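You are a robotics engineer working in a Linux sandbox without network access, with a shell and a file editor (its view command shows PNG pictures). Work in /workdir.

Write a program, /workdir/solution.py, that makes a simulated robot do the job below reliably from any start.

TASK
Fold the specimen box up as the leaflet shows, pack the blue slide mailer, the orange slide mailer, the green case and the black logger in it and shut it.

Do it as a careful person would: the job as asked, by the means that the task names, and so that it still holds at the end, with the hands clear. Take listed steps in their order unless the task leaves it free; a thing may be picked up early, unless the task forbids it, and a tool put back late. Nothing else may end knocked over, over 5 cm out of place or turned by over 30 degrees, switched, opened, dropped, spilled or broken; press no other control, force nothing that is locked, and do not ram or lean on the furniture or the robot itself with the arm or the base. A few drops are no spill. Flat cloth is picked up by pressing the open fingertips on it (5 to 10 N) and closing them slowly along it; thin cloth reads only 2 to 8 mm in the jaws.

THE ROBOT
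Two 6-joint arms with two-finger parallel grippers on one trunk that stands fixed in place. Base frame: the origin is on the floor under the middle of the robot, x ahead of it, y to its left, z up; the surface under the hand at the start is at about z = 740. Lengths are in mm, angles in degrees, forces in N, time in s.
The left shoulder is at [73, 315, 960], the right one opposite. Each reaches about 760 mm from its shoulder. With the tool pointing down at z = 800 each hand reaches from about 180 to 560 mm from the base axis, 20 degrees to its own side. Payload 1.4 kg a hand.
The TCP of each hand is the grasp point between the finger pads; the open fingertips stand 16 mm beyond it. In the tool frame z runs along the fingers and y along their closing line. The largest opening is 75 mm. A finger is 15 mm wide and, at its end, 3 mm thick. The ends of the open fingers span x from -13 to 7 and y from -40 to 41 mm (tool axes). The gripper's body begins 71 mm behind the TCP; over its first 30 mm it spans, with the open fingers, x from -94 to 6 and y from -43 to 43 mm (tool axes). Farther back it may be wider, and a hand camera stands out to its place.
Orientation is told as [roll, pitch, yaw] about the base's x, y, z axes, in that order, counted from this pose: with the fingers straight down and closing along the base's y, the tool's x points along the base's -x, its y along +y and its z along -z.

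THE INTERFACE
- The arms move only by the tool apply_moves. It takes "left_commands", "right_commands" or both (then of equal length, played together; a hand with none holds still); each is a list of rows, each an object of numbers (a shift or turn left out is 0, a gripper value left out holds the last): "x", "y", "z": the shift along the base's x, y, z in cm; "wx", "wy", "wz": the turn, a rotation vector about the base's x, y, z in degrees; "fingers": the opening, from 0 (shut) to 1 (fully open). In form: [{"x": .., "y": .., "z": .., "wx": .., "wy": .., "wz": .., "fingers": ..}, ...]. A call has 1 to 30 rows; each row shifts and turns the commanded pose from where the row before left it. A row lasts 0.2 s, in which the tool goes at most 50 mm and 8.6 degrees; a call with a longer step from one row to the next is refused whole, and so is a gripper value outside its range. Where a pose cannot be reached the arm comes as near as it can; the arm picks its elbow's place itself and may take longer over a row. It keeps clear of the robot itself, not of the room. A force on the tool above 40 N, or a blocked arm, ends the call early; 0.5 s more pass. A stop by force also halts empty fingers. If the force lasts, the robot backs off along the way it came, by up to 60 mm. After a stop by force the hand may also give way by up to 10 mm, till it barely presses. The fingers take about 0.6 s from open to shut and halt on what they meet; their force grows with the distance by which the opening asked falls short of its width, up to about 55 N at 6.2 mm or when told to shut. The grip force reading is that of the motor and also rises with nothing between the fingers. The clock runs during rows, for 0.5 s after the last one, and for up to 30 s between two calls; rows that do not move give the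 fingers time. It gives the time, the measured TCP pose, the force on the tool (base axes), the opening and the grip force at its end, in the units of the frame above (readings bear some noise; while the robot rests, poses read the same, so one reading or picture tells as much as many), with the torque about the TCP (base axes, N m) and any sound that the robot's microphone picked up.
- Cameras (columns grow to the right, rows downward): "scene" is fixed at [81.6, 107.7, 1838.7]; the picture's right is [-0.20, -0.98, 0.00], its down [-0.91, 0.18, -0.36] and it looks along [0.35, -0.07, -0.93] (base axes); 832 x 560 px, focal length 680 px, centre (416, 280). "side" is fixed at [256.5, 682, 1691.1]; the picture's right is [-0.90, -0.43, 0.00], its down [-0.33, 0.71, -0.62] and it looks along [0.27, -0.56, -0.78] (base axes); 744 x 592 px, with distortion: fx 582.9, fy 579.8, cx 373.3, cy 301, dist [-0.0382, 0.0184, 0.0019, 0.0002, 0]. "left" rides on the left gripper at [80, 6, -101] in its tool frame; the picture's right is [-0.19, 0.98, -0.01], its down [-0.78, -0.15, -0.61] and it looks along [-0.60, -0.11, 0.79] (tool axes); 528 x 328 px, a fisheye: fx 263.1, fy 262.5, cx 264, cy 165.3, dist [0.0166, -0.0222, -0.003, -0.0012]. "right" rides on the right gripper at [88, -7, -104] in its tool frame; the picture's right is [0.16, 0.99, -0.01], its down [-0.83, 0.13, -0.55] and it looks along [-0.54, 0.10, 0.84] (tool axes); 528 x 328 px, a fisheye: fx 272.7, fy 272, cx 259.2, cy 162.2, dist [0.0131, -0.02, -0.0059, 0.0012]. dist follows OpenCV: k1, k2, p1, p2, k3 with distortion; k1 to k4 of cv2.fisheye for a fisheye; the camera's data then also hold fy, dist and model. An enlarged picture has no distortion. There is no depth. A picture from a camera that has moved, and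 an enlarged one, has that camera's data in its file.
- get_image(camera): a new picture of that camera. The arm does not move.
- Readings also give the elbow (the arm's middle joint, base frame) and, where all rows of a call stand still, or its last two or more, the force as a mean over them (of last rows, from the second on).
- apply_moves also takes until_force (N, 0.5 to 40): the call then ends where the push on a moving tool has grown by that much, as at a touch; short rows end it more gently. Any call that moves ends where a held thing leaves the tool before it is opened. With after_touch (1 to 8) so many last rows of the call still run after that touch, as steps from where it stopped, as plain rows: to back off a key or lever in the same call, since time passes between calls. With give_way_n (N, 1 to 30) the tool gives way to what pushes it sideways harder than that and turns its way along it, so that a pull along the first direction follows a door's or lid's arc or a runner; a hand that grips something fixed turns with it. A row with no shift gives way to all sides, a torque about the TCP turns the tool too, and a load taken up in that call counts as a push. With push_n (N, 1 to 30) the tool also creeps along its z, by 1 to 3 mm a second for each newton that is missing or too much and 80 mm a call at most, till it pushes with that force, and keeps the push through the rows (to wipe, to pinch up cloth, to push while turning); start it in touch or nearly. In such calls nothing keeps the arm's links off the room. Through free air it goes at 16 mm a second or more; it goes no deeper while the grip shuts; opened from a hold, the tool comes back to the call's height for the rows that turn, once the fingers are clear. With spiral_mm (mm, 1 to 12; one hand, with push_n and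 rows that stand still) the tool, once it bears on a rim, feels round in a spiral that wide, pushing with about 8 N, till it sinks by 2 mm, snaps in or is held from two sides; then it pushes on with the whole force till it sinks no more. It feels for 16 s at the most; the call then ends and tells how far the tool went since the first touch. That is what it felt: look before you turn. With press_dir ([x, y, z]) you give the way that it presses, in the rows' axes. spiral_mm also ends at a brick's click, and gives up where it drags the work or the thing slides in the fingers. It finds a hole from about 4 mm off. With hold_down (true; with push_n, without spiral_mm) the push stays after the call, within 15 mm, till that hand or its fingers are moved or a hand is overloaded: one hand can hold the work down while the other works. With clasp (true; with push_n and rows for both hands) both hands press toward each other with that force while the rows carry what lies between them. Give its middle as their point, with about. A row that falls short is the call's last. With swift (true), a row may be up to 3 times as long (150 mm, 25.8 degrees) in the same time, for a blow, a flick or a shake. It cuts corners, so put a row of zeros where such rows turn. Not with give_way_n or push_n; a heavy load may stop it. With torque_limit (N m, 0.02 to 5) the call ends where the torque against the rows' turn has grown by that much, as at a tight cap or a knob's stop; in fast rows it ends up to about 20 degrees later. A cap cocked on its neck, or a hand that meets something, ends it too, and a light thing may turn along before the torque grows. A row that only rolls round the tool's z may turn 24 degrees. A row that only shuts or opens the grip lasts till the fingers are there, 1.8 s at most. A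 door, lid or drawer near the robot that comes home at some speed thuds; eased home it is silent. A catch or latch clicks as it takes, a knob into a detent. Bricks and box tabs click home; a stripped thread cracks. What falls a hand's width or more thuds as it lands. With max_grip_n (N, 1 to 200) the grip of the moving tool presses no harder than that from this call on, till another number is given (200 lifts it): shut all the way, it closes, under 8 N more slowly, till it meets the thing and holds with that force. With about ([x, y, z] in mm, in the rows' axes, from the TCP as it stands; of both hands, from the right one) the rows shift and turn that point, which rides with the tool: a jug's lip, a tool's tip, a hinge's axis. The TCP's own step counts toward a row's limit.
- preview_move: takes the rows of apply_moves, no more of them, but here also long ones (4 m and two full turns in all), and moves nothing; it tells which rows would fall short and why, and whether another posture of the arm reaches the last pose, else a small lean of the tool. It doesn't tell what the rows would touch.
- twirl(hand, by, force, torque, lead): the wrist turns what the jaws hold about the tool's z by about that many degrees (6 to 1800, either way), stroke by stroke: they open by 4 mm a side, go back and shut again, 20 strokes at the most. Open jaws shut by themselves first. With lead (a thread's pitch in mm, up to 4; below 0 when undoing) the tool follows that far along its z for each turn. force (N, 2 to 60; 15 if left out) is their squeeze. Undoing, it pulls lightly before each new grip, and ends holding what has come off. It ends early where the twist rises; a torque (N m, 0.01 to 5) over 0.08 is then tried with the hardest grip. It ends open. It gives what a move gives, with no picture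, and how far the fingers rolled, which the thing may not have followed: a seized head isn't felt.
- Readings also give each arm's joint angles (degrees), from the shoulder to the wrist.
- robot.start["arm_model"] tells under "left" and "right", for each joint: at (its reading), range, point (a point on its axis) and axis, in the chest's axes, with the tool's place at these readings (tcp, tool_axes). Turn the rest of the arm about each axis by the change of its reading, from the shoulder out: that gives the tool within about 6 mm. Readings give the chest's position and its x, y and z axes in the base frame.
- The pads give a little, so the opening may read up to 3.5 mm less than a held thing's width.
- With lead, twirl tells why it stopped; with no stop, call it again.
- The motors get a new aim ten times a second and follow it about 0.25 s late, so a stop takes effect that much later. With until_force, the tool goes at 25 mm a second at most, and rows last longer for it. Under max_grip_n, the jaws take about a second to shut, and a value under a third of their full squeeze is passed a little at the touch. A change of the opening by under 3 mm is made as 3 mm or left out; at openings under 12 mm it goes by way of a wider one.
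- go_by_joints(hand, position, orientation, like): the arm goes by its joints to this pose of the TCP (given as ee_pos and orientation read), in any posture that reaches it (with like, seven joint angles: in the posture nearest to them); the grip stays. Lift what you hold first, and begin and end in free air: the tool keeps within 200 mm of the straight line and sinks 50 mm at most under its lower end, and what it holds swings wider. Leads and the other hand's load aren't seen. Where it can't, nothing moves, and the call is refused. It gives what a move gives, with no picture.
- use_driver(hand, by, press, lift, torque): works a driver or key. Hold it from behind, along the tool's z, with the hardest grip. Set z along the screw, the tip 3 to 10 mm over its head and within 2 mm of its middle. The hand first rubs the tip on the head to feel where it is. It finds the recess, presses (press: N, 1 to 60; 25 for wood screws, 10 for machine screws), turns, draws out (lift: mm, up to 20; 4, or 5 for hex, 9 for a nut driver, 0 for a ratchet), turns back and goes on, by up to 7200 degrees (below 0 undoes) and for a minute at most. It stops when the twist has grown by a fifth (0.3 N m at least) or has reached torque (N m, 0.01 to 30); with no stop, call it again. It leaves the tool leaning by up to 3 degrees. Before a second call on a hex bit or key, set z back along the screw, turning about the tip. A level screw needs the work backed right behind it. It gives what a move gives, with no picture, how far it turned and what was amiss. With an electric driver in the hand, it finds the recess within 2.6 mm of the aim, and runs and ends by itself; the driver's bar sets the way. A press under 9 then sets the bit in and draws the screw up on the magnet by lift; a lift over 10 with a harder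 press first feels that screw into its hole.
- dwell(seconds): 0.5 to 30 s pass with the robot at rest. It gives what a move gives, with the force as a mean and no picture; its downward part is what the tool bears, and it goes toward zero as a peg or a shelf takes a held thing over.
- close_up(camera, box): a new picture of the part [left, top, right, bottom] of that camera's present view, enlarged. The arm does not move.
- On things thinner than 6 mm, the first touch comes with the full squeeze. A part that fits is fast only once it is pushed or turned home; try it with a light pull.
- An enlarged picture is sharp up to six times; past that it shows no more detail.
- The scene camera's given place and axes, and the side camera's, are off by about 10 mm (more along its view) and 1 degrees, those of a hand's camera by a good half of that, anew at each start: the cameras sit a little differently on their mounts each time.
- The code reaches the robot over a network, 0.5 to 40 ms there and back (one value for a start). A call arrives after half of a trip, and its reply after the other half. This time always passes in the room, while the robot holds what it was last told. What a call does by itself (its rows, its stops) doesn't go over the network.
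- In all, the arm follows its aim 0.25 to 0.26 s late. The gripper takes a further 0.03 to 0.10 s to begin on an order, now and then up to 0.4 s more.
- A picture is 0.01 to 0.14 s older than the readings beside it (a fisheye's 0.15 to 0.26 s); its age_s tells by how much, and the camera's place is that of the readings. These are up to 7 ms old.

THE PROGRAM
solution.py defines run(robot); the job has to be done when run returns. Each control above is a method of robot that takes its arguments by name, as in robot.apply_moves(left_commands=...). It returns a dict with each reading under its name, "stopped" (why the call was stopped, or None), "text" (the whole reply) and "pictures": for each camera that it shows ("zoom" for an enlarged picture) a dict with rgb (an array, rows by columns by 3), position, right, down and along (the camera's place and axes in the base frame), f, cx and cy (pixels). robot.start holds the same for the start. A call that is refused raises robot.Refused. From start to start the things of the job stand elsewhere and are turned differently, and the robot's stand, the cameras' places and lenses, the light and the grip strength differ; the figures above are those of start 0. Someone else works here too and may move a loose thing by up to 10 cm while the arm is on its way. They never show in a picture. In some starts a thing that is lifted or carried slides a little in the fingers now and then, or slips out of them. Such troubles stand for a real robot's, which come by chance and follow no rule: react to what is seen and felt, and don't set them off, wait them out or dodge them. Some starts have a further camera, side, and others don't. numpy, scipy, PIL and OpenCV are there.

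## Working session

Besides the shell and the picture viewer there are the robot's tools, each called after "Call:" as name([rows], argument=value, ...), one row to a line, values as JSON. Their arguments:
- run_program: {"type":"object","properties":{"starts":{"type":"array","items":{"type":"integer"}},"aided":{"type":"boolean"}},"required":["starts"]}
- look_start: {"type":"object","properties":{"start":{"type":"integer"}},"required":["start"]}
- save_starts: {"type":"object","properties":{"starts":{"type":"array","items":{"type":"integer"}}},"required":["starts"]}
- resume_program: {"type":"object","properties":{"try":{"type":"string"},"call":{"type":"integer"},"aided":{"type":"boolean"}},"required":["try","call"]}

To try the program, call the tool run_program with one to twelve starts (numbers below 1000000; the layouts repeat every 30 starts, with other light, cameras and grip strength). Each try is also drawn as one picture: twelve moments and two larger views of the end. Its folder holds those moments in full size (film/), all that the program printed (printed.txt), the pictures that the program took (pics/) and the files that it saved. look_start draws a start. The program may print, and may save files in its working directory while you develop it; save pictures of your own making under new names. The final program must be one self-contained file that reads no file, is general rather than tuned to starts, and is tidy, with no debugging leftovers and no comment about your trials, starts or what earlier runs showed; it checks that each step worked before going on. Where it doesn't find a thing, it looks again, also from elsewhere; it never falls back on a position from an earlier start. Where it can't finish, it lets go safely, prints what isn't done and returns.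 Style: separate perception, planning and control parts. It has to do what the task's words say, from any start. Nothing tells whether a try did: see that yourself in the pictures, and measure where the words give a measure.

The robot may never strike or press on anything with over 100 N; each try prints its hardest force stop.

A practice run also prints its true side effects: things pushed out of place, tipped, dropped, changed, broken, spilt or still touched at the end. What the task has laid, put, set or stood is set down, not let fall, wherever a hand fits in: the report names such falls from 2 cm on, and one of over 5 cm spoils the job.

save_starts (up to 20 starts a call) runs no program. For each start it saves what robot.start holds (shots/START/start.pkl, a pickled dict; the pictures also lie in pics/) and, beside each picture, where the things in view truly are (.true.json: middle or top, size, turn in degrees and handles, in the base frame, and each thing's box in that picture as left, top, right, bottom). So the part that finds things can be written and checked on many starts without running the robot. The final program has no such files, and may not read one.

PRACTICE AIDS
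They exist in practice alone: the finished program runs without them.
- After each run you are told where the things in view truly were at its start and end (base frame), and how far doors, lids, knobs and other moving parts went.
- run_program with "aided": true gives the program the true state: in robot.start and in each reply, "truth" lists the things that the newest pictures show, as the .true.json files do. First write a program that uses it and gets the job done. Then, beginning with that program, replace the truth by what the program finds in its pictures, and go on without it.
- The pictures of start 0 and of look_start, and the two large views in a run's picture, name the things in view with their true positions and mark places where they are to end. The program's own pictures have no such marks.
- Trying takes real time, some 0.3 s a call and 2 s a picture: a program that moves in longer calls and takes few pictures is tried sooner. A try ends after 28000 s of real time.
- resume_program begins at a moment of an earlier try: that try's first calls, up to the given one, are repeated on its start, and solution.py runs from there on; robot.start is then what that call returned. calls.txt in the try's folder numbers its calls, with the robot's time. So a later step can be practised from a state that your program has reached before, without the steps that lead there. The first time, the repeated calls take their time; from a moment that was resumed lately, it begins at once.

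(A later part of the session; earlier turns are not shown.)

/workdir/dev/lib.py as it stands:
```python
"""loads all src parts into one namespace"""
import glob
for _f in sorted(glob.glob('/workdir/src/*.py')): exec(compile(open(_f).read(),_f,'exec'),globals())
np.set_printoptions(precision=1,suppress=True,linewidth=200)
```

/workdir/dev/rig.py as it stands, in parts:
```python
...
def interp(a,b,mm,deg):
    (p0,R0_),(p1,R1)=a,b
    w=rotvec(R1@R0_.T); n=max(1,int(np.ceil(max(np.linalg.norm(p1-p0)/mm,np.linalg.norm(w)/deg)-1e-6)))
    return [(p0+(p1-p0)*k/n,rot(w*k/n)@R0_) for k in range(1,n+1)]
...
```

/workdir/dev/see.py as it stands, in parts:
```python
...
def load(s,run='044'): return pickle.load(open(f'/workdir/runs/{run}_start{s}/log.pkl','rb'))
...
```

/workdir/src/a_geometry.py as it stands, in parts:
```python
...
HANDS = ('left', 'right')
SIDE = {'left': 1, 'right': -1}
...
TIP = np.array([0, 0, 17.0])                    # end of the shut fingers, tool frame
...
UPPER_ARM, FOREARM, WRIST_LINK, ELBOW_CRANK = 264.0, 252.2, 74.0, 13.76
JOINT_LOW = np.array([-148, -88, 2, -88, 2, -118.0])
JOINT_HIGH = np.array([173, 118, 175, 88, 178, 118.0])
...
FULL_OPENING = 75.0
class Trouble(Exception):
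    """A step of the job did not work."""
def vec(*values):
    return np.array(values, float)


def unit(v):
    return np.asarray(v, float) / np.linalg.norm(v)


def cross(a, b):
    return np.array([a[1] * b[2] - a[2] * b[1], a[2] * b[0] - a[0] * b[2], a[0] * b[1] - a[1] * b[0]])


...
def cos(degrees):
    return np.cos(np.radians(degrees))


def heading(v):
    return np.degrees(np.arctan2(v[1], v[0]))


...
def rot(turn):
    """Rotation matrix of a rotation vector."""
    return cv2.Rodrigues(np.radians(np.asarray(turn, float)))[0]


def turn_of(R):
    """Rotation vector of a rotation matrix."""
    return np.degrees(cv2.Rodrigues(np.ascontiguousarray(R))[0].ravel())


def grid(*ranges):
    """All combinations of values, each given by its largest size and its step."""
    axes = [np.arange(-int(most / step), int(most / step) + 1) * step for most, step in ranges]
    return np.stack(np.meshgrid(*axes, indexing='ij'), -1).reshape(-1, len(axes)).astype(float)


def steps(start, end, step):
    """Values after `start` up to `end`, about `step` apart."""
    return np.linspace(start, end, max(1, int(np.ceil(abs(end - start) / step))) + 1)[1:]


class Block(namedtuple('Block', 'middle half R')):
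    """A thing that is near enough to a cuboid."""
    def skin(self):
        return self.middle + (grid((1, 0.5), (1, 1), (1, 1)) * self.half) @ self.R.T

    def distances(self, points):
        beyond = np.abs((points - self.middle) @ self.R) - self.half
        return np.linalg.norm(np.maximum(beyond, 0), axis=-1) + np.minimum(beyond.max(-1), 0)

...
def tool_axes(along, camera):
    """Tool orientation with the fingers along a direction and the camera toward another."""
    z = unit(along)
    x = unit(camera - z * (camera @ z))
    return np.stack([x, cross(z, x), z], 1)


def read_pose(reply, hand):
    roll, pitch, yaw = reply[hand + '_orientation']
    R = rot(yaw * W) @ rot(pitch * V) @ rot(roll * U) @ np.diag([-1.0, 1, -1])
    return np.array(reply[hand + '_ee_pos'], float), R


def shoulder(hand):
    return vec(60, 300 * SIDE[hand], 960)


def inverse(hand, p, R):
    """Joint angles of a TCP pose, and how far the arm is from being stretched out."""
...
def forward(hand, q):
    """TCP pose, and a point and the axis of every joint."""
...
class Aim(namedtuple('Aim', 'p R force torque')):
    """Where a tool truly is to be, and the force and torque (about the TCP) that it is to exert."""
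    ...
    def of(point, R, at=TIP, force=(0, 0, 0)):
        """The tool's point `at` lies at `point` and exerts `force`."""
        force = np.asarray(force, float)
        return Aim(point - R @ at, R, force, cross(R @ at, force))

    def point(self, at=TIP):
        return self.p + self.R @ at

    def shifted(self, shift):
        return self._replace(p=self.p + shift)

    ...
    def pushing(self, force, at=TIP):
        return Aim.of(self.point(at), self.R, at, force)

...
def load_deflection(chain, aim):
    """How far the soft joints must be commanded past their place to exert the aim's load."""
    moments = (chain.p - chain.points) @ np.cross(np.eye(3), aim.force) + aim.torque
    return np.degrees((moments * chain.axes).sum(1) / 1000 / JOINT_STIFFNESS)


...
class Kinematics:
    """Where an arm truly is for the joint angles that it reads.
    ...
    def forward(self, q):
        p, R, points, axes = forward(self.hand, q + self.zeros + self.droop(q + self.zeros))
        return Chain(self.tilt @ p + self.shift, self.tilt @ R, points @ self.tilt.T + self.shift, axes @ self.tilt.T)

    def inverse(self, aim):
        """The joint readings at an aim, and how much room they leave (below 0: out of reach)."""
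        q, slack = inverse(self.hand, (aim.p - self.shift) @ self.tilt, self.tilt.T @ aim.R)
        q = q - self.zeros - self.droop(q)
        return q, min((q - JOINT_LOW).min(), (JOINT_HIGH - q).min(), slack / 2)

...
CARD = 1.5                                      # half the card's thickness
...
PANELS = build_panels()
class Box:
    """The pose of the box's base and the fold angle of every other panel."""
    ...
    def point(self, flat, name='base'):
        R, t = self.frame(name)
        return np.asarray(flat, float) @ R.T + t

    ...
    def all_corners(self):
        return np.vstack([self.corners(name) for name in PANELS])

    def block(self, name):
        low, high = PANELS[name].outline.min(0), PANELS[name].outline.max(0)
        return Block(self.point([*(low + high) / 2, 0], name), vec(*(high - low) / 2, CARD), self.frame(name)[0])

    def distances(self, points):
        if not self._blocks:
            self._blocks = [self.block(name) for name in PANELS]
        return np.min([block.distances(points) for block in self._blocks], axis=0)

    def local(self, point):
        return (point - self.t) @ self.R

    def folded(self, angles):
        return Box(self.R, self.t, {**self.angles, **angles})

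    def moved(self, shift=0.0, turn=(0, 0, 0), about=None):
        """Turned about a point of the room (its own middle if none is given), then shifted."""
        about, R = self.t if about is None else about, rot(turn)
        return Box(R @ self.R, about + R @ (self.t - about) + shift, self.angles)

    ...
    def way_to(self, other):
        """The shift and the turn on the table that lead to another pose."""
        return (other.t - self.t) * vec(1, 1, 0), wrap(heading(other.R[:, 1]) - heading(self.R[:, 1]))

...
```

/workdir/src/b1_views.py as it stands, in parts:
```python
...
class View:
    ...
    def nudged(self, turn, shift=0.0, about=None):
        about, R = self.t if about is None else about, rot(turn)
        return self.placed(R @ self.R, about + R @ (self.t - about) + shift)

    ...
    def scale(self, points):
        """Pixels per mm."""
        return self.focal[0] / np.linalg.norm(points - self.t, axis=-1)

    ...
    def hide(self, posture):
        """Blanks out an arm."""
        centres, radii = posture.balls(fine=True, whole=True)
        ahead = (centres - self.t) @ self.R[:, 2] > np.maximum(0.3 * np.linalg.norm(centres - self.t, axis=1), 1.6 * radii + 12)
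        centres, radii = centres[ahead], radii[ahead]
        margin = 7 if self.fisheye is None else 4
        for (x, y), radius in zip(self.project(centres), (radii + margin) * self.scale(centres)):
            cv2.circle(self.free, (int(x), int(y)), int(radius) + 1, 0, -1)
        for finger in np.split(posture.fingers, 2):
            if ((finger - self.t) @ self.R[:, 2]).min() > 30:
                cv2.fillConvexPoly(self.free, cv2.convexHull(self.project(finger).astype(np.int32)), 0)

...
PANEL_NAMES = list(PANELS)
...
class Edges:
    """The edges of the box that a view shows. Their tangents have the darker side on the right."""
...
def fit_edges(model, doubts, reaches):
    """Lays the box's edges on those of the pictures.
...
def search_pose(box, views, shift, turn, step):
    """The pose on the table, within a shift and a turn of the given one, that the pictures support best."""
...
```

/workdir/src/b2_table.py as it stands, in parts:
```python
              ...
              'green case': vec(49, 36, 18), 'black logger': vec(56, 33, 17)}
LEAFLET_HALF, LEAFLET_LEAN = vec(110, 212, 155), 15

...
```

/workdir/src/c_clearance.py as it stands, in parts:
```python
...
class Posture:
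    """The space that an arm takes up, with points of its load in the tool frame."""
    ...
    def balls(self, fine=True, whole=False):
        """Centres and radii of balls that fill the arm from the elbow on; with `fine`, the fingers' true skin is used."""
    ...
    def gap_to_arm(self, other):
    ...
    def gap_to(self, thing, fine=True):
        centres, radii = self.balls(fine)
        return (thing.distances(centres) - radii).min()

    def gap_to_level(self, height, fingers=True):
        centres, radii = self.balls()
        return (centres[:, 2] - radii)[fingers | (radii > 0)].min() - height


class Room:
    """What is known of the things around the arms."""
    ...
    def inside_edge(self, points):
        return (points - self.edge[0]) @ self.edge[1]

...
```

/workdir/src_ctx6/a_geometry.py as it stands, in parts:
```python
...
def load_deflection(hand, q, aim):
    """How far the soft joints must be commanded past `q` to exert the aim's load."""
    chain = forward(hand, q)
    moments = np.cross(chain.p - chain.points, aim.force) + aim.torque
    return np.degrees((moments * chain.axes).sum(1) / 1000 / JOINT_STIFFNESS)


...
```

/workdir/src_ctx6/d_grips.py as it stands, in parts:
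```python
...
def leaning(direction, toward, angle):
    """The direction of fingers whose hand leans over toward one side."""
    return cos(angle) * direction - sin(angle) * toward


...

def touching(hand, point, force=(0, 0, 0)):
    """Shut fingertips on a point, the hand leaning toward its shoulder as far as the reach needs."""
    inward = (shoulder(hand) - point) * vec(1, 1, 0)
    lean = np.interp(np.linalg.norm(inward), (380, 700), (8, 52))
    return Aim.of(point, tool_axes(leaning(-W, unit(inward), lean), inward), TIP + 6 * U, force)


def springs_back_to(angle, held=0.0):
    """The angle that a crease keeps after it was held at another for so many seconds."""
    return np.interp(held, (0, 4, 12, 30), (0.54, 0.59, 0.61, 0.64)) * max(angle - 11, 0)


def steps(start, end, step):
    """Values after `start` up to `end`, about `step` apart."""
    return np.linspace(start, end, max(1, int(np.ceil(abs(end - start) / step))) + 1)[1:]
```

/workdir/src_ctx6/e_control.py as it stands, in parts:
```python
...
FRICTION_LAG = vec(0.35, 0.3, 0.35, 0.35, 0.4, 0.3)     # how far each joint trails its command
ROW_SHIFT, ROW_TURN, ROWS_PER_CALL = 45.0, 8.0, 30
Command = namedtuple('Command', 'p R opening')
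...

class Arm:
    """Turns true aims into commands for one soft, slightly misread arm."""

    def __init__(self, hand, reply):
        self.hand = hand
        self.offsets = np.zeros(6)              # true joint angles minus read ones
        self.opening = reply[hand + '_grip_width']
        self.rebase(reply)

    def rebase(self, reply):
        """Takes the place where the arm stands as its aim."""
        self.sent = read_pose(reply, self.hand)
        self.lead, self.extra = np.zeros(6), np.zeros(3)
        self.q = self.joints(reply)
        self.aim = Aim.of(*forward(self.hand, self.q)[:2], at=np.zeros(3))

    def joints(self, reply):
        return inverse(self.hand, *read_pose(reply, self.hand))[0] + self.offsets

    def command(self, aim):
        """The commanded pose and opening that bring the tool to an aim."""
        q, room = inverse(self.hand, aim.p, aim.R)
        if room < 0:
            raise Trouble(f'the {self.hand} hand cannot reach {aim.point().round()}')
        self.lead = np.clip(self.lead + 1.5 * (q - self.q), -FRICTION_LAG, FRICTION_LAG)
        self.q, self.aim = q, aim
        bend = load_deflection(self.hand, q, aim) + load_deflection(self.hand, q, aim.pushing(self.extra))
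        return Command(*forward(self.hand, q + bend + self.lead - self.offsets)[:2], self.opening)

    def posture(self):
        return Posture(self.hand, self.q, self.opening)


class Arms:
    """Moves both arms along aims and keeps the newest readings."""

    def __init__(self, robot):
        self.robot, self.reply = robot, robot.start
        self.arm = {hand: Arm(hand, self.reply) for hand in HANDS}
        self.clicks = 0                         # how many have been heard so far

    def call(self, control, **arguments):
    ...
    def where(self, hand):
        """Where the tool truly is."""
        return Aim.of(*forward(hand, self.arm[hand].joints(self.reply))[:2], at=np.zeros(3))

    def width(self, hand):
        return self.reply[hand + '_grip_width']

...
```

```bash
cd /workdir && python3 - <<'EOF'
p='src/a_geometry.py'; s=open(p).read()
s=s.replace("(chain.p - chain.points) @ np.cross(np.eye(3), aim.force)","np.cross(chain.p - chain.points, aim.force)")
open(p,'w').write(s)
p='src/b2_table.py'; s=open(p).read()
s=s.replace("vec(110, 212, 155), 15","vec(110, 212, 155), 25")
open(p,'w').write(s)
p='src/b1_views.py'; s=open(p).read()
s=s.replace("posture.balls(fine=True, whole=True)","posture.balls(whole=True)")
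s+='''

def branch(name):
    """A panel and all that hang on it."""
    return [name] + [other for child in PANELS if PANELS[child].parent == name for other in branch(child)]


def search_fold(box, views, seen, name, span):
    """The angle of one crease, within a span of the given one, that the pictures support best."""
    panel, turns = PANELS[name], grid((span, 1.5))[:, 0]
    hinge, axis = box.point(panel.hinge, name), cross(box.way(panel.out, name), box.way(W, name))
    swings = np.array([rot(turn * axis).T for turn in turns])
    support = -3 * (turns / span) ** 2
    for view, e in zip(views, seen):
        some = np.isin(e.panel, [PANEL_NAMES.index(other) for other in branch(name)])
        points = (e.points(box)[some] - hinge) @ swings + hinge
        support += view.support(points, e.tangents[some] @ swings, 3 * view.scale(box.t))
    return box.folded({name: box.angles[name] + turns[support.argmax()]})


def search_any_fold(box, views, name):
    """Like `search_fold`, for a crease of which nothing is known."""
    def support(state):
        return sum(view.support(e.where, e.tangents, 4.5 * view.scale(box.t)) for view in views for e in [Edges(state, view)])

    best = max((box.folded({name: angle}) for angle in range(-8, 122, 4)), key=support)
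    return best if support(best) > support(box) + 3 else box


def fit_box(box, views, doubts):
    """Fits the pose and the doubted angles. The first view is trusted; the others may be a little off."""
    def model(x):
        angles, nudges = x[6:6 + len(doubts)], x[6 + len(doubts):].reshape(-1, 6)
        state = box.moved(x[:3], x[3:6]).folded({name: box.angles[name] + a for name, a in zip(doubts, angles)})
        return state, views[:1] + [view.nudged(n[:3], n[3:]) for view, n in zip(views[1:], nudges)]

    return fit_edges(model, [4, 4, 0.4, 0.3, 0.3, 2, *doubts.values()] + [0.4, 0.4, 0.4, 1.5, 1.5, 1.5] * len(views[1:]), (6, 4, 3, 2))


def agreement(fit, names=PANELS):
    """How many points on the edges of these panels are in sight, and what share of them was found."""
    some = np.isin(np.concatenate([e.panel for e in fit.edges]), [PANEL_NAMES.index(name) for name in names])
    return some.sum(), fit.agree[some].sum() / max(some.sum(), 1)


def track(box, views, doubts):
    """The state of the box near an expected one; `doubts` tells how far each angle may be off."""
    box = search_pose(box, views[:1], 15, 5, 2.5)[0]
    seen = [Edges(box, view) for view in views]
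    for name in 2 * [name for name in doubts if doubts[name] > 3]:
        box = search_fold(box, views, seen, name, 2 * doubts[name])
    fit = fit_box(box, views, doubts)
    lost = [name for name in doubts for count, share in [agreement(fit, [name])] if doubts[name] > 3 and count > 8 and share < 0.25]
    box = fit.box
    for name in lost:
        box = search_any_fold(box, fit.views, name)
    return fit if box is fit.box else fit_box(box, views, doubts)


Sighting = namedtuple('Sighting', 'hand read told found')       # a hand camera's view as told, and as found from the box


def calibrate(box, sightings):
    """The errors of both arms, and the shift and turn that bring the box to where it truly is."""
    doubts = np.r_[20, 20, 20, 1.5, Kinematics.DOUBTS, Kinematics.DOUBTS]

    def unpack(x):
        x = x * doubts
        return {hand: Kinematics(hand, errors) for hand, errors in zip(HANDS, np.split(x[4:], 2))}, x[:3], x[3] * W

    def misses(x):
        models, shift, turn = unpack(x)
        rows = []
        for hand, read, told, found in sightings:
            R, t = models[hand].camera(read, told)
            found, ahead = found.nudged(turn, shift, box.t), np.linalg.norm(box.t - found.t) * 0.6 * W
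            rows += [(found.t + found.R @ ahead - t - R @ ahead) / 0.5, turn_of(found.R @ R.T) / 0.12]
        rows = np.concatenate(rows)
        return np.r_[3 * np.arcsinh(rows / 3), x]

    return unpack(least_squares(misses, np.zeros(len(doubts)), ftol=1e-3).x)
'''
open(p,'w').write(s)

p='src/e_control.py'; s=open(p).read()
a=s.index('class Arm:'); b=s.index('class Arms:')
s=s[:a]+'''class Arm:
    """Turns true aims into commands for one soft, slightly misread arm."""

    def __init__(self, hand, reply):
        self.hand, self.model = hand, Kinematics(hand)
        self.opening, self.load = reply[hand + '_grip_width'], np.zeros((0, 3))
        self.rebase(reply)

    def rebase(self, reply):
        """Takes the place where the arm stands as its aim."""
        self.sent = read_pose(reply, self.hand)
        self.lead, self.extra = np.zeros(6), np.zeros(3)
        self.q = self.joints(reply)
        self.aim = self.model.aim(self.q)

    def remodel(self, model):
        self.model, self.aim = model, model.aim(self.q)

    def joints(self, reply):
        return inverse(self.hand, *read_pose(reply, self.hand))[0]

    def command(self, aim):
        """The commanded pose and opening that bring the tool to an aim."""
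        q, room = self.model.inverse(aim)
        if room < 0:
            raise Trouble(f'the {self.hand} hand cannot reach {aim.point().round()}')
        self.lead = np.clip(self.lead + 1.5 * (q - self.q), -FRICTION_LAG, FRICTION_LAG)
        self.q, self.aim, chain = q, aim, self.model.forward(q)
        bend = load_deflection(chain, aim) + load_deflection(chain, aim.pushing(self.extra))
        return Command(*forward(self.hand, np.clip(q + bend + self.lead, COMMAND_LOW, JOINT_HIGH))[:2], self.opening)

    def posture(self, q=None, opening=None):
        return Posture(self.model.forward(self.q if q is None else q), self.opening if opening is None else opening, self.load)


'''+s[b:]
s=s.replace("ROW_SHIFT, ROW_TURN","COMMAND_LOW = JOINT_LOW + vec(0, 0, ELBOW_CRANK + 6, 0, 0, 0)    # the elbow is never sent straight\nROW_SHIFT, ROW_TURN",1)
s=s.replace("        return Aim.of(*forward(hand, self.arm[hand].joints(self.reply))[:2], at=np.zeros(3))","        return self.arm[hand].model.aim(self.arm[hand].joints(self.reply))")
s=s.replace('''    def width(self, hand):''','''    def models(self):
        return {hand: arm.model for hand, arm in self.arm.items()}

    def postures(self):
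        return [arm.posture(arm.joints(self.reply), self.width(hand)) for hand, arm in self.arm.items()]

    def width(self, hand):''')
open(p,'w').write(s)

p='src/d_grips.py'; s=open(p).read()
a=s.index('def touching'); 
s=s[:a]+'''def touching(hand, point, force=(0, 0, 0)):
    """Shut fingertips on a point, the hand leaning toward its shoulder as far as the reach needs."""
    inward = (shoulder(hand) - point) * vec(1, 1, 0)
    lean = np.interp(np.linalg.norm(inward), (380, 610, 690), (8, 38, 56))
    roll = np.interp(lean, (34, 54), (0, 68))
    along = leaning(-W, unit(inward), lean)
    R = rot(SIDE[hand] * roll * along) @ tool_axes(along, inward)
    return Aim.of(point, R, TIP + 6 * U, force)


def springs_back_to(angle, held=0.0):
    """The angle that a crease keeps after it was held at another for so many seconds."""
    return np.interp(held, (0, 4, 12, 30), (0.54, 0.59, 0.61, 0.64)) * max(angle - 11, 0)
'''
open(p,'w').write(s)
EOF
cat > src/d2_plans.py <<'EOF'
# ======================================================================================
# Planning: looking, dragging the blank, moving the items
# ======================================================================================

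# Way of the lean, lean, way of the camera, height, and how much nearer than the middle of the picture the hand is.
OUTLOOKS = [(0, 5, 0, 170, 60), (0, 15, 45, 65, 0), (0, 25, 90, 80, 0), (0, 50, 95, 150, 0), (-70, 35, 20, 70, 40),
            (-60, 30, -70, 70, 40), (0, 25, -80, 70, 0), (0, 50, -95, 150, 0), (60, 50, -50, 130, 60),
            (60, 25, -40, 65, 100), (70, 40, 0, 70, 0), (50, 25, 50, 65, 120)]
# Where each item goes in the box: u, v and the turn of its length from u.
BERTHS = {'green case': (-48, 36, 90), 'black logger': (-49, -26, 90),
          'blue slide mailer': (28, 34, 0), 'orange slide mailer': (28, -24, 0)}
Transfer = namedtuple('Transfer', 'hand pick put width opening place')


def fits(model, aim, opening, room, things=(), gap=3.0):
    """Whether an arm can stand at an aim, clear of the robot, the table and these things."""
    q, reach = model.inverse(aim)
    if reach < 5:
        return False
    posture = Posture(model.forward(q), opening)
    return (posture.gap_to_level(room.table, fingers=False) > 10 and posture.gap_to(PLATE, False) > 26
            and all(posture.gap_to(thing) > gap for thing in things))


def outlooks(model, room):
    """Widely different poses from which a hand's camera sees the flat blank."""
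    target, side = room.box.point(34 * V), SIDE[model.hand]
    inward = unit((shoulder(model.hand) - target) * vec(1, 1, 0))
    for way, lean, camera, height, nearer in OUTLOOKS:
        R = tool_axes(leaning(-W, rot(-side * way * W) @ inward, lean), rot(-side * camera * W) @ inward)
        sight = R @ vec(-0.57, 0, 0.82)
        for shift in sorted(range(-175, 101, 25), key=abs):
            x, y, _ = target + (nearer + shift) * inward - min(height / max(-sight[2], 0.1), 130) * sight
            aim = Aim.of(vec(min(x, 470), y, room.table + height), R)
            if fits(model, aim.shifted(-30 * W), FULL_OPENING, room) and fits(model, aim, FULL_OPENING, room, room.blocks.values(), 30):
                yield aim
                break


def working_pose(room):
    """Where the box is folded: across the robot's front, with the lid to the side that it is nearer to."""
    side = np.sign(room.box.R[1, 1]) or 1.0
    home = Box(np.diag([1.0, side, 1.0]), vec(395, 0, room.table + CARD))
    short = vec(25, 45, 25) - room.inside_edge(home.point(np.outer((-165, 0, 200), V)))
    return home.moved(max(0, *short) * U)


def on_the_way(box, shift, turn, count=4):
    return [box.moved(k * shift, k * turn * W) for k in np.linspace(0, 1, count + 1)]


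def drag_strokes(room, box, goal):
    """Shifts and turns that bring the blank nearer to a pose, keeping it on the table and off the leaflet; the best first."""
    def margins(state):
        leaflet = room.blocks.get('leaflet')
        gap = np.inf if leaflet is None else min(leaflet.distances(state.all_corners()).min(), state.distances(leaflet.skin()).min())
        return np.minimum(vec(gap, room.inside_edge(state.point(55 * V))), (12, 28))

    def left(stroke):
        return np.hypot(np.linalg.norm(shift - stroke[0]), 4 * (turn - stroke[1]))

    shift, turn = box.way_to(goal)
    stride = shift * min(1, 110 / (np.linalg.norm(shift) + 1e-9))
    strokes = [(stride * (x, y, 0) + aside * U, t * np.clip(turn, -28, 28))
               for x in (1, 0.5, 0) for y in (1, 0) for t in (1, 0.5, 0) for aside in (0, -30, 30)]
    safe = [stroke for stroke in sorted(strokes, key=left) if left(stroke) < left((0, 0)) - 3
            and all((margins(state) > margins(box) - 2).all() for state in on_the_way(box, *stroke, 2)[1:])]
    return safe + strokes[:1]


def drag_spots(room, models, states):
    """For each hand, a flat point at which it can press on the blank all along these states; None if there are none."""
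    spots = [vec(u, v, CARD) for u in (-60, 10, 70, 115) for v in (-160, -110, -40, 40, 110, 200, 260) if u < 90 or abs(v) < 120]
    options = {}
    for hand, model in models.items():
        paths = ((spot, [touching(hand, state.point(spot)) for state in states[::len(states) - 1]]) for spot in spots)
        options[hand] = [(spot, [Posture(model.forward(model.inverse(aim)[0]), 0) for aim in path]) for spot, path in paths
                         if all(room.inside_edge(aim.point()) > 22 and aim.R[2, 2] < -cos(38)
                                and fits(model, aim, 0, room, room.blocks.values(), 8) for aim in path)]

    def awkwardness(pair):
        a, b = pair[0][0], pair[1][0]
        return abs(np.linalg.norm(a - b) - 310) + 0.5 * np.linalg.norm((a + b) / 2 - 45 * V) + 0.2 * (abs(a[0]) + abs(b[0]))

    for pair in sorted(((a, b) for a in options['left'] for b in options['right']), key=awkwardness):
        if all(a.gap_to_arm(b) > 35 for a, b in zip(pair[0][1], pair[1][1])):
            return {hand: spot for hand, (spot, _) in zip(HANDS, pair)}
    return None


def swept_space(room, home):
    """All that the blank and the hands take up of the table on the way to the working pose and at work."""
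    box, swept = room.box, [Block(home.point(vec(0, 50, 0)), vec(165, 280, 20), home.R)]
    for _ in range(8):
        swept += on_the_way(box, *drag_strokes(room, box, home)[0])[1:]
        box, (shift, turn) = swept[-1], swept[-1].way_to(home)
        if np.linalg.norm(shift) < 10 and abs(turn) < 3:
            break
    return swept + on_the_way(home, 0 * U, 24 * home.R[1, 1])


def parking_places(room, name, swept, bare):
    """Poses for an item on the bare table, out of the way and in easy reach; the nearest first."""
    item = room.blocks[name]
    points = bare + item.half[2] * W
    outward = (points - np.where(points[:, 1:2] > 0, shoulder('left'), shoulder('right'))) * vec(1, 1, 0)
    reach = np.linalg.norm(outward, axis=1)
    clear = np.min([thing.distances(points) - 78 for thing in swept] + [room.inside_edge(points) - 60, 600 - reach]
                   + [block.distances(points) - 65 for other, block in room.blocks.items() if other != name], axis=0)
    cost = np.linalg.norm(points - item.middle, axis=1) + 3 * np.maximum(np.abs(reach - 400) - 70, 0)
    return [Block(points[k], item.half, rot((heading(outward[k]) + turn) * W))
            for k in np.argsort(np.where(clear > 0, cost, np.inf))[:min(90, (clear > 0).sum()):3] for turn in (0, 90)]


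def berths(room, name):
    """Poses for an item in the box, clear of the walls and of what is in it; its own berth first."""
    def cost(place):
        u, v, _ = room.box.local(place.skin()).T
        gaps = [81 - np.abs(u).max(), v.min() + 60, 73 - v.max()]
        gaps += [place.gap(block) for other, block in room.blocks.items() if other != name]
        return np.linalg.norm(place.middle - own) + 40 * abs(place.R[:, 0] @ crosswise) + 30 * np.maximum(5 - np.array(gaps), 0).sum()

    half, (u, v, turn) = room.blocks[name].half, BERTHS[name]
    own, yaw = room.box.point(vec(u, v, CARD + half[2])), heading(room.box.way(U)) + turn
    crosswise = rot(yaw * W)[:, 1]
    shifts = [shift for shift in grid((120, 6), (90, 6), (0, 1)) if abs(u + shift[0]) < 60 and abs(v + shift[1]) < 50]
    return sorted((Block(own + room.box.way(shift), half, rot((yaw + more) * W)) for shift in shifts for more in (0, 90)), key=cost)[:40]


def item_grips(item):
    """Aims that have an item between the pads, with its width there; the most upright first."""
    for lean in (0, 12, -12, 22, -22, 30, 37):
        for length, width in ((0, 1), (1, 0)):
            for way in (item.R[:, length], -item.R[:, length]):
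                if 2 * item.half[width] < FULL_OPENING - 13:
                    aim = Aim.of(item.middle + 3 * W, tool_axes(leaning(-W, way, lean), way), vec(-3, 0, 9))
                    lowest = min(aim.point(TIP + x * U)[2] for x in (-6, 6))
                    yield aim.shifted((item.middle[2] - item.half[2] + 3.5 - lowest) * W), 2 * item.half[width]


def plan_transfer(room, models, name, places):
    """A hand and a grip that take an item to the first of these places that they can; None if there are none."""
    def can(hand, aim, opening, gap):
        return (fits(models[hand], aim, opening, room, things, gap) and fits(models[hand], aim.shifted(4 * W), opening, room, [room.box], 2)
                and fits(models[hand], aim.shifted(75 * W), opening, room, things + [room.box]))

    item, things = room.blocks[name], [block for other, block in room.blocks.items() if other != name]
    hands = sorted(HANDS, key=lambda hand: np.linalg.norm(item.middle - shoulder(hand)))
    picks = []
    for aim, width in item_grips(item):
        for hand in hands:
            openings = (min(width + spare, FULL_OPENING) for spare in (28, 18, 10))
            picks += [(hand, aim, width, opening) for opening in openings if can(hand, aim, opening, 3)][:1]
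    for place in places:
        for hand, aim, width, opening in picks:
            for R in (place.R @ item.R.T, place.R @ rot(180 * W) @ item.R.T):
                put = aim._replace(p=place.middle + R @ (aim.p - item.middle), R=R @ aim.R)
                if can(hand, put, width + 8, 0):
                    return Transfer(hand, aim, put, width, opening, place)
    return None


def plan_pull(room, models, name):
    """A hand, and its fingertips' way, to drag an item that is too far off to be gripped; None if there is none."""
    item, things = room.blocks[name], [room.box] + [block for other, block in room.blocks.items() if other != name]
    hand = min(HANDS, key=lambda hand: np.linalg.norm(item.middle - shoulder(hand)))
    inward = (shoulder(hand) - item.middle) * vec(1, 1, 0)
    most = np.clip(np.linalg.norm(inward) - 450, 60, 200)
    pulls = sorted(((share * most, turn) for share in (1, 0.7, 0.45, 0.25) for (turn,) in grid((60, 15))), key=lambda p: -p[0] * cos(p[1]))
    for length, turn in pulls:
        states = [item._replace(middle=item.middle + k * rot(turn * W) @ unit(inward)) for k in np.r_[0, steps(0, length, 15)]]
        points = [state.middle + item.half[2] * W for state in states]
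        gaps = np.array([[thing.distances(state.skin()).min() for thing in things] + [room.inside_edge(state.skin()).min()] for state in states])
        if (gaps > np.minimum(gaps[0] - 2, 16)).all() and all(fits(models[hand], touching(hand, p), 0, room, things) for p in points):
            return hand, points
    return None
EOF
git mv 2>/dev/null; mv src/d_grips.py src/d1_grips.py
cat > dev/t23.py <<'EOF'
from see import *
S=pickle.load(open('/workdir/pics/survey.pkl','rb')); O=pickle.load(open('/workdir/pics/starts.pkl','rb')); M={h:Kinematics(h) for h in HANDS}
for r in range(250,740,40):
    a=touching('left',vec(60+r,300,758)); q,m=M['left'].inverse(a); print(r,int(m),int(Posture(M['left'].forward(q),0).gap_to_level(740,False)),end='; ')
print()
for s in range(30):
    t0=time.time(); room=Room(); b=Box(*O[s]['tb']); room.table=b.t[2]-1.5; room.edge=S[s]['edge']; l=Block(*S[s]['leaflet']); R=l.R@rot(25*V)
    room.blocks['leaflet']=Block(l.middle-l.R@(l.half*(1,0,1))+R@(l.half*(1,0,1)),l.half,R)
    its={**O.get(s*31+30,O[s])['items'],**O[s]['items']}
    for n,t in its.items(): room.blocks[n]=Block(vec(*t['centre'][:2],room.table+t['size'][2]/2),vec(*t['size'])/2,rot(t['yaw']*W))
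    room.box=b; home=working_pose(room); room.box=b=Box(b.R*vec(home.R[1,1],1,1),b.t); sw=swept_space(room,home); o=f'{s} home {home.t[0]:.0f} n{len(its)}'
    bare=vec(450,80,room.table)+grid((250,15),(560,15),(0,1))
    def move(n,places):
        for k in range(4):
            p=plan_transfer(room,M,n,places())
            if p: room.blocks[n]=p.place; return f" {n[:3]}:{'p'*k}{p.hand[0].upper()}{np.degrees(np.arccos(-p.pick.R[2,2]-1e-9)):.0f}"
            p=plan_pull(room,M,n)
            if not p: break
            room.blocks[n]=room.blocks[n]._replace(middle=p[1][-1]-room.blocks[n].half[2]*W)
        return f' {n[:3]}:FAIL'
    order=lambda:sorted(its,key=lambda n:min(np.linalg.norm(room.blocks[n].middle-shoulder(h)) for h in HANDS))
    for n in order():
        if min(t.distances(room.blocks[n].skin()).min() for t in sw)<14: o+=move(n,lambda:parking_places(room,n,sw,bare))
    o+=' | drag'
    for k in range(8):
        sh,tu=room.box.way_to(home)
        if np.linalg.norm(sh)<10 and abs(tu)<3: break
        for i,st in enumerate(drag_strokes(room,room.box,home)):
            states=on_the_way(room.box,*st); sp=drag_spots(room,M,states)
            if sp: break
        o+=f" {i}:{np.linalg.norm(sp['left']-sp['right']):.0f}" if sp else ' FAIL'; room.box=states[-1]
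    room.box=home.moved(max(0,105-room.inside_edge(home.t))*U).folded({**dict.fromkeys(PANELS,90),'back':38,'lid':18,'flap':55}); o+=' | pack'
    for n in order(): o+=move(n,lambda:berths(room,n))+f"/{np.linalg.norm(room.box.local(room.blocks[n].middle)[:2]-BERTHS[n][:2]):.0f}"
    print(o,f'{time.time()-t0:.0f}s')
EOF
sed -i 's/^def postures.*/def postures(last): return [Posture(forward(h,inverse(h,*read_pose(last,h))[0]),last[h+"_grip_width"]) for h in HANDS]/' dev/see.py; cd dev; python3 t23.py
```

```text
250 39 78; 290 49 78; 330 60 78; 370 56 78; 410 56 77; 450 54 76; 490 47 74; 530 39 67; 570 30 54; 610 22 43; 650 24 36; 690 22 33; 730 2 33; 
0 home 395 n4 | drag 0:310 | pack bla:L0/0 gre:L12/31 blu:R22/6 ora:L37/25 2s
1 home 395 n4 ora:R0 | drag 0:310 | pack bla:L0/0 ora:R0/0 gre:L0/0 blu:pL0/0 2s
2 home 413 n4 | drag 0:310 | pack blu:L12/0 ora:L37/0 gre:pR22/0 bla:pL12/0 2s
3 home 395 n4 gre:R0 | drag 0:310 0:310 0:310 | pack gre:R0/0 bla:L0/0 blu:L12/0 ora:pL0/0 3s
4 home 395 n4 bla:R0 | drag 0:310 | pack blu:L22/0 bla:R0/6 gre:L22/6 ora:pL12/0 2s
5 home 395 n4 gre:L0 bla:R0 | drag 0:310 0:310 | pack ora:L0/0 bla:R0/0 gre:L22/0 blu:pL12/0 3s
6 home 395 n4 bla:R0 | drag 0:310 0:310 0:310 | pack bla:R0/0 blu:L22/0 ora:L12/0 gre:pL0/0 3s
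7 home 395 n4 ora:R0 | drag 0:310 0:310 | pack bla:L0/0 ora:R12/0 blu:L12/0 gre:L22/0 2s
8 home 395 n4 gre:R0 | drag 0:310 | pack ora:L0/0 gre:R0/0 blu:L12/0 bla:L0/0 2s
9 home 401 n4 gre:R0 | drag 0:310 0:310 | pack gre:R0/0 bla:L0/0 blu:L30/0 ora:L30/0 2s
10 home 395 n4 ora:L0 gre:R0 | drag 0:310 0:310 | pack ora:L12/0 gre:R0/0 blu:L22/0 bla:pL0/0 3s
11 home 395 n4 blu:L0 | drag 0:316 0:310 | pack gre:L22/0 bla:R0/0 blu:L12/0 ora:L22/0 2s
12 home 395 n4 blu:R0 bla:L22 | drag 0:310 0:310 | pack blu:R12/0 ora:L12/0 bla:L0/6 gre:pL0/6 3s
13 home 395 n4 gre:L0 | drag 0:310 | pack gre:L0/0 blu:L0/0 bla:R0/0 ora:L12/0 2s
14 home 425 n4 bla:R0 | drag 0:316 0:316 | pack gre:L22/0 bla:R12/0 ora:L30/0 blu:pL30/0 3s
15 home 395 n4 bla:L0 | drag 0:310 0:310 | pack bla:L0/0 ora:L0/0 gre:pR0/31 blu:L30/0 3s
16 home 395 n4 ora:L0 gre:L0 blu:L12 | drag 0:310 | pack bla:R0/0 ora:L12/0 gre:L0/0 blu:L0/0 2s
17 home 395 n4 ora:R0 | drag 0:310 | pack bla:L0/6 blu:L12/0 ora:R12/0 gre:L22/6 2s
18 home 395 n4 gre:R0 | drag 0:310 0:310 | pack blu:L12/0 gre:R0/0 ora:L0/0 bla:pL0/0 3s
19 home 395 n4 bla:R22 | drag 0:310 0:310 | pack ora:L0/0 blu:L12/0 bla:R0/0 gre:L30/0 2s
20 home 395 n4 blu:R0 | drag 0:310 0:310 | pack gre:L0/6 blu:R0/0 bla:L0/0 ora:L30/0 2s
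21 home 395 n4 gre:R0 | drag 0:310 0:310 0:310 | pack blu:FAIL/574 ora:L0/0 gre:R0/0 bla:L0/0 3s
22 home 395 n4 bla:R0 | drag 0:310 0:310 | pack ora:L0/0 blu:L12/0 bla:R0/6 gre:L22/6 2s
23 home 395 n4 bla:R0 | drag 0:310 0:310 | pack gre:L12/30 blu:L0/12 ora:FAIL/323 bla:R12/17 4s
24 home 395 n4 gre:R0 | drag 0:310 0:310 | pack gre:R0/0 ora:L0/0 bla:L12/0 blu:pL12/0 3s
25 home 395 n4 ora:R0 | drag 0:310 0:310 0:310 | pack blu:L12/0 ora:R12/0 gre:L12/6 bla:pL0/0 3s
26 home 404 n4 ora:R22 | drag 0:310 0:310 | pack blu:L22/0 gre:L12/6 ora:R22/0 bla:pL0/0 2s
27 home 395 n4 gre:R0 | drag 0:310 | pack gre:R0/0 blu:L12/0 ora:L37/0 bla:pL0/0 2s
28 home 404 n4 ora:L12 | drag 0:310 | pack bla:L0/0 ora:L12/0 blu:pL22/0 gre:pR0/0 3s
29 home 395 n4 gre:R0 | drag 0:310 0:310 | pack ora:L0/0 gre:R0/0 blu:L12/0 bla:pL0/0 3s
```

```bash
cd /workdir/dev && sed -i 's/^    for n in order(): o+=move(n,lambda:berths/    for n in BERTHS: o+=move(n,lambda:berths/' t23.py && python3 t23.py | sed 's/ home.*pack//' | grep -E "FAIL|/[1-9]"; python3 -c "
import pickle
O=pickle.load(open('/workdir/pics/starts.pkl','rb'))
for s in (21,23): print([(t['centre'],t['yaw'],t['size']) for t in O[s]['items'].values()])"
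```

```text
0 gre:L12/6 bla:L0/0 blu:R22/0 ora:L37/0 2s
6 gre:L37/6 bla:R0/0 blu:L22/0 ora:L12/0 3s
12 gre:L12/6 bla:L0/42 blu:R12/0 ora:L0/12 2s
15 gre:pR0/12 bla:L0/42 blu:L30/0 ora:L0/0 3s
18 gre:R0/0 bla:L22/42 blu:L12/0 ora:L0/27 2s
20 gre:L0/6 bla:L0/0 blu:R0/0 ora:L30/0 2s
21 gre:R0/0 bla:L0/0 blu:FAIL/574 ora:L0/0 3s
23 gre:L12/30 bla:R12/17 blu:L0/12 ora:L0/18 2s
25 gre:L12/6 bla:L30/44 blu:L12/6 ora:R12/13 2s
26 gre:L12/6 bla:L37/42 blu:L22/0 ora:R22/0 2s
27 gre:R0/0 bla:L37/36 blu:L12/0 ora:L37/27 2s
29 gre:R0/0 bla:L22/36 blu:L12/0 ora:L0/0 2s
[([219.0, 503.0, 744.0], -140.0, [84.0, 30.0, 17.0]), ([372.0, 519.0, 744.0], -113.0, [84.0, 30.0, 17.0]), ([440.0, -101.0, 746.0], 56.0, [49.0, 37.0, 19.0]), ([467.0, 467.0, 745.0], 17.0, [58.0, 33.0, 18.0])]
[([294.0, 415.0, 740.0], 139.0, [90.0, 32.0, 19.0]), ([438.0, 344.0, 740.0], 154.0, [90.0, 32.0, 19.0]), ([248.0, 326.0, 739.0], -121.0, [51.0, 38.0, 18.0]), ([484.0, -155.0, 739.0], 81.0, [52.0, 30.0, 18.0])]
```

```bash
cd /workdir/dev && cat > t24.py <<'EOF'
from see import *
M={h:Kinematics(h) for h in HANDS}
for cx in (395,440,485):
  box=Box(np.eye(3),vec(cx,0,741.5)).folded({**dict.fromkeys(PANELS,90),'back':38,'lid':18,'flap':55})
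  for n,(u,v,t) in BERTHS.items():
    it=Block(box.point(vec(u,v,10.5)),ITEM_SIZES[n]*.53,rot(t*W)); o={h:{} for h in HANDS}
    for a,w in item_grips(it):
        if w>45: continue
        for h in HANDS:
            q,r=M[h].inverse(a.shifted(4*W)); P=Posture(M[h].forward(q),w+8); g=min((P.gap_to(box.block(p)),p) for p in PANELS)
            if r>5: o[h].setdefault(int(round(heading(a.R[:,0]))),[]).append(f"{np.degrees(np.arcsin(-a.R[2,0])):.0f}"+('' if g[0]>2 else f"!{g[1][:6]}{g[0]:.0f}")+('P' if P.gap_to(PLATE,False)<26 else ''))
    print(cx,n[:3],{h[0]:{k:' '.join(x) for k,x in d.items()} for h,d in o.items()})
EOF
python3 t24.py | tr -d "'"
```

```text
395 gre {l: {90: -0 12!lid-7 -12!near s0 22!lid-17 -22!inner-8 30!lid-10 37!lid-8}, r: {-90: -0!near w-11 12!near w-0 -12!flap-13 22!near s2 30!near s0 37!near s0}}
395 bla {l: {90: -0 12 -12!front-1 22 30!near s1 37!lid-12}, r: {-90: -0 12 -12!near s1 22 -22!near b-13 30!near s1 37!near s1}}
395 blu {l: {-180: -0, 180: 12 22 30 37}, r: {180: 12 22 30 37}}
395 ora {l: {-180: -0, 180: 12 22 30 37}, r: {-180: -0, 180: 12 22 30 37}}
440 gre {l: {90: -0 12!lid-7 -12!near s0 22!lid-17 -22!inner-8 30!lid-10 37!lid-8}, r: {-90: -0!near w-11 12!near w-0 22!near s2 30!near s0 37!near s0}}
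440 bla {l: {90: -0 12 22 30!near s1 37!lid-12}, r: {-90: -0 12 -12!near s1 22 -22!near b-13 30!near s1 37!near s1}}
440 blu {l: {-180: -0, 180: 12 22 30 37}, r: {180: 12 22 30 37}}
440 ora {l: {180: 12 22 30 37}, r: {180: 12 22 30 37}}
485 gre {l: {90: -0 12!lid-7 -12!near s0 22!lid-17 30!lid-10 37!lid-8}, r: {-90: 12!near w-0 22!near s2 30!near s0 37!near s0}}
485 bla {l: {90: 12 22 30!near s1 37!lid-12}, r: {-90: -0 12 -12!near s1 22 30!near s1 37!near s1}}
485 blu {l: {180: 12 22 30 37}, r: {180: 22 30 37}}
485 ora {l: {180: 22 30 37}, r: {180: 12 22 30 37}}
```

```bash
cd /workdir && python3 - <<'EOF'
p='src/d2_plans.py'; s=open(p).read()
s=s.replace("""{'green case': (-48, 36, 90), 'black logger': (-49, -26, 90),
          'blue slide mailer': (28, 34, 0), 'orange slide mailer': (28, -24, 0)}""","""{'green case': (-47, 32, 0), 'black logger': (-47, -25, 90),
          'blue slide mailer': (29, 33, 0), 'orange slide mailer': (26, -22, 0)}""")
s=s.replace("Transfer = namedtuple('Transfer', 'hand pick put width opening place')","Transfer = namedtuple('Transfer', 'hand pick put width opening place')\nPull = namedtuple('Pull', 'hand points place')")
s=s.replace("            return hand, points\n","            return Pull(hand, points, states[-1])\n")
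open(p,'w').write(s)
p='dev/t23.py'; s=open(p).read()
a=s.index("            p=plan_pull"); b=s.index("        return f' {n[:3]}:FAIL'")
s=s[:a]+"""            p=plan_transfer(room,M,n,parking_places(room,n,[room.box],bare)) or plan_pull(room,M,n)
            if not p: break
            room.blocks[n]=p.place; w+=type(p).__name__[0].lower()
"""+s[b:]
s=s.replace("        for k in range(4):","        w=''\n        for k in range(4):").replace("{'p'*k}","{w}").replace("lambda:berths(room,n)","lambda:berths(room,n)[:6]")
open(p,'w').write(s)
EOF
cd dev; python3 t23.py | sed 's/ home.*pack//; s/\/0//g' | paste - -
```

```text
250 39 78; 290 49 78; 330 60 78; 370 56 78; 410 56 77; 450 54 76; 490 47 74; 530 39 67; 570 30 54; 610 22 43; 650 24 36; 690 22 33; 730 2 33; 	0 gre:L12 bla:L0 blu:R22 ora:L37 2s
1 gre:L0 bla:L0 blu:tL0 ora:R0 2s	2 gre:pR12 bla:pL12 blu:L12 ora:L37 2s
3 gre:R0 bla:L0 blu:L12 ora:pL0 3s	4 gre:L22 bla:R0 blu:L22 ora:pL12 3s
5 gre:L0 bla:R0 blu:pL12 ora:L0 3s	6 gre:L37 bla:R0 blu:L22 ora:L12 3s
7 gre:L22 bla:L0 blu:L12 ora:R12 2s	8 gre:R0 bla:L0 blu:L12 ora:L0 2s
9 gre:R0 bla:L0 blu:L30 ora:L30 2s	10 gre:R0 bla:pL0 blu:L22 ora:L12 3s
11 gre:L0 bla:R0 blu:L12 ora:L22 2s	12 gre:L22 bla:L0 blu:R12 ora:L12 2s
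13 gre:L0 bla:R0 blu:L0 ora:L12 2s	14 gre:L12 bla:R12 blu:pL30 ora:L30 3s
15 gre:R37 bla:L0 blu:L30 ora:L0 2s	16 gre:L0 bla:R0 blu:L0 ora:L12 2s
17 gre:L0 bla:L0 blu:L12 ora:R12 2s	18 gre:R0 bla:tL0 blu:L12 ora:L0 3s
19 gre:tL0 bla:R0 blu:L12 ora:L0 3s	20 gre:L0 bla:L0 blu:R0 ora:L30 2s
21 gre:R0 bla:L0 blu:tL12 ora:L0 3s	22 gre:L0 bla:R0 blu:L12 ora:L0 2s
23 gre:L12 bla:R0 blu:L12 ora:L0 2s	24 gre:R0 bla:L12 blu:pL12 ora:L0 3s
25 gre:L12 bla:tL0 blu:L12 ora:R12 3s	26 gre:L12 bla:tL0 blu:L22 ora:R22 2s
27 gre:R0 bla:tL0 blu:L12 ora:L37 2s	28 gre:R30 bla:L0 blu:pL22 ora:L12 2s
29 gre:R0 bla:tL0 blu:L12 ora:L0 3s	
```

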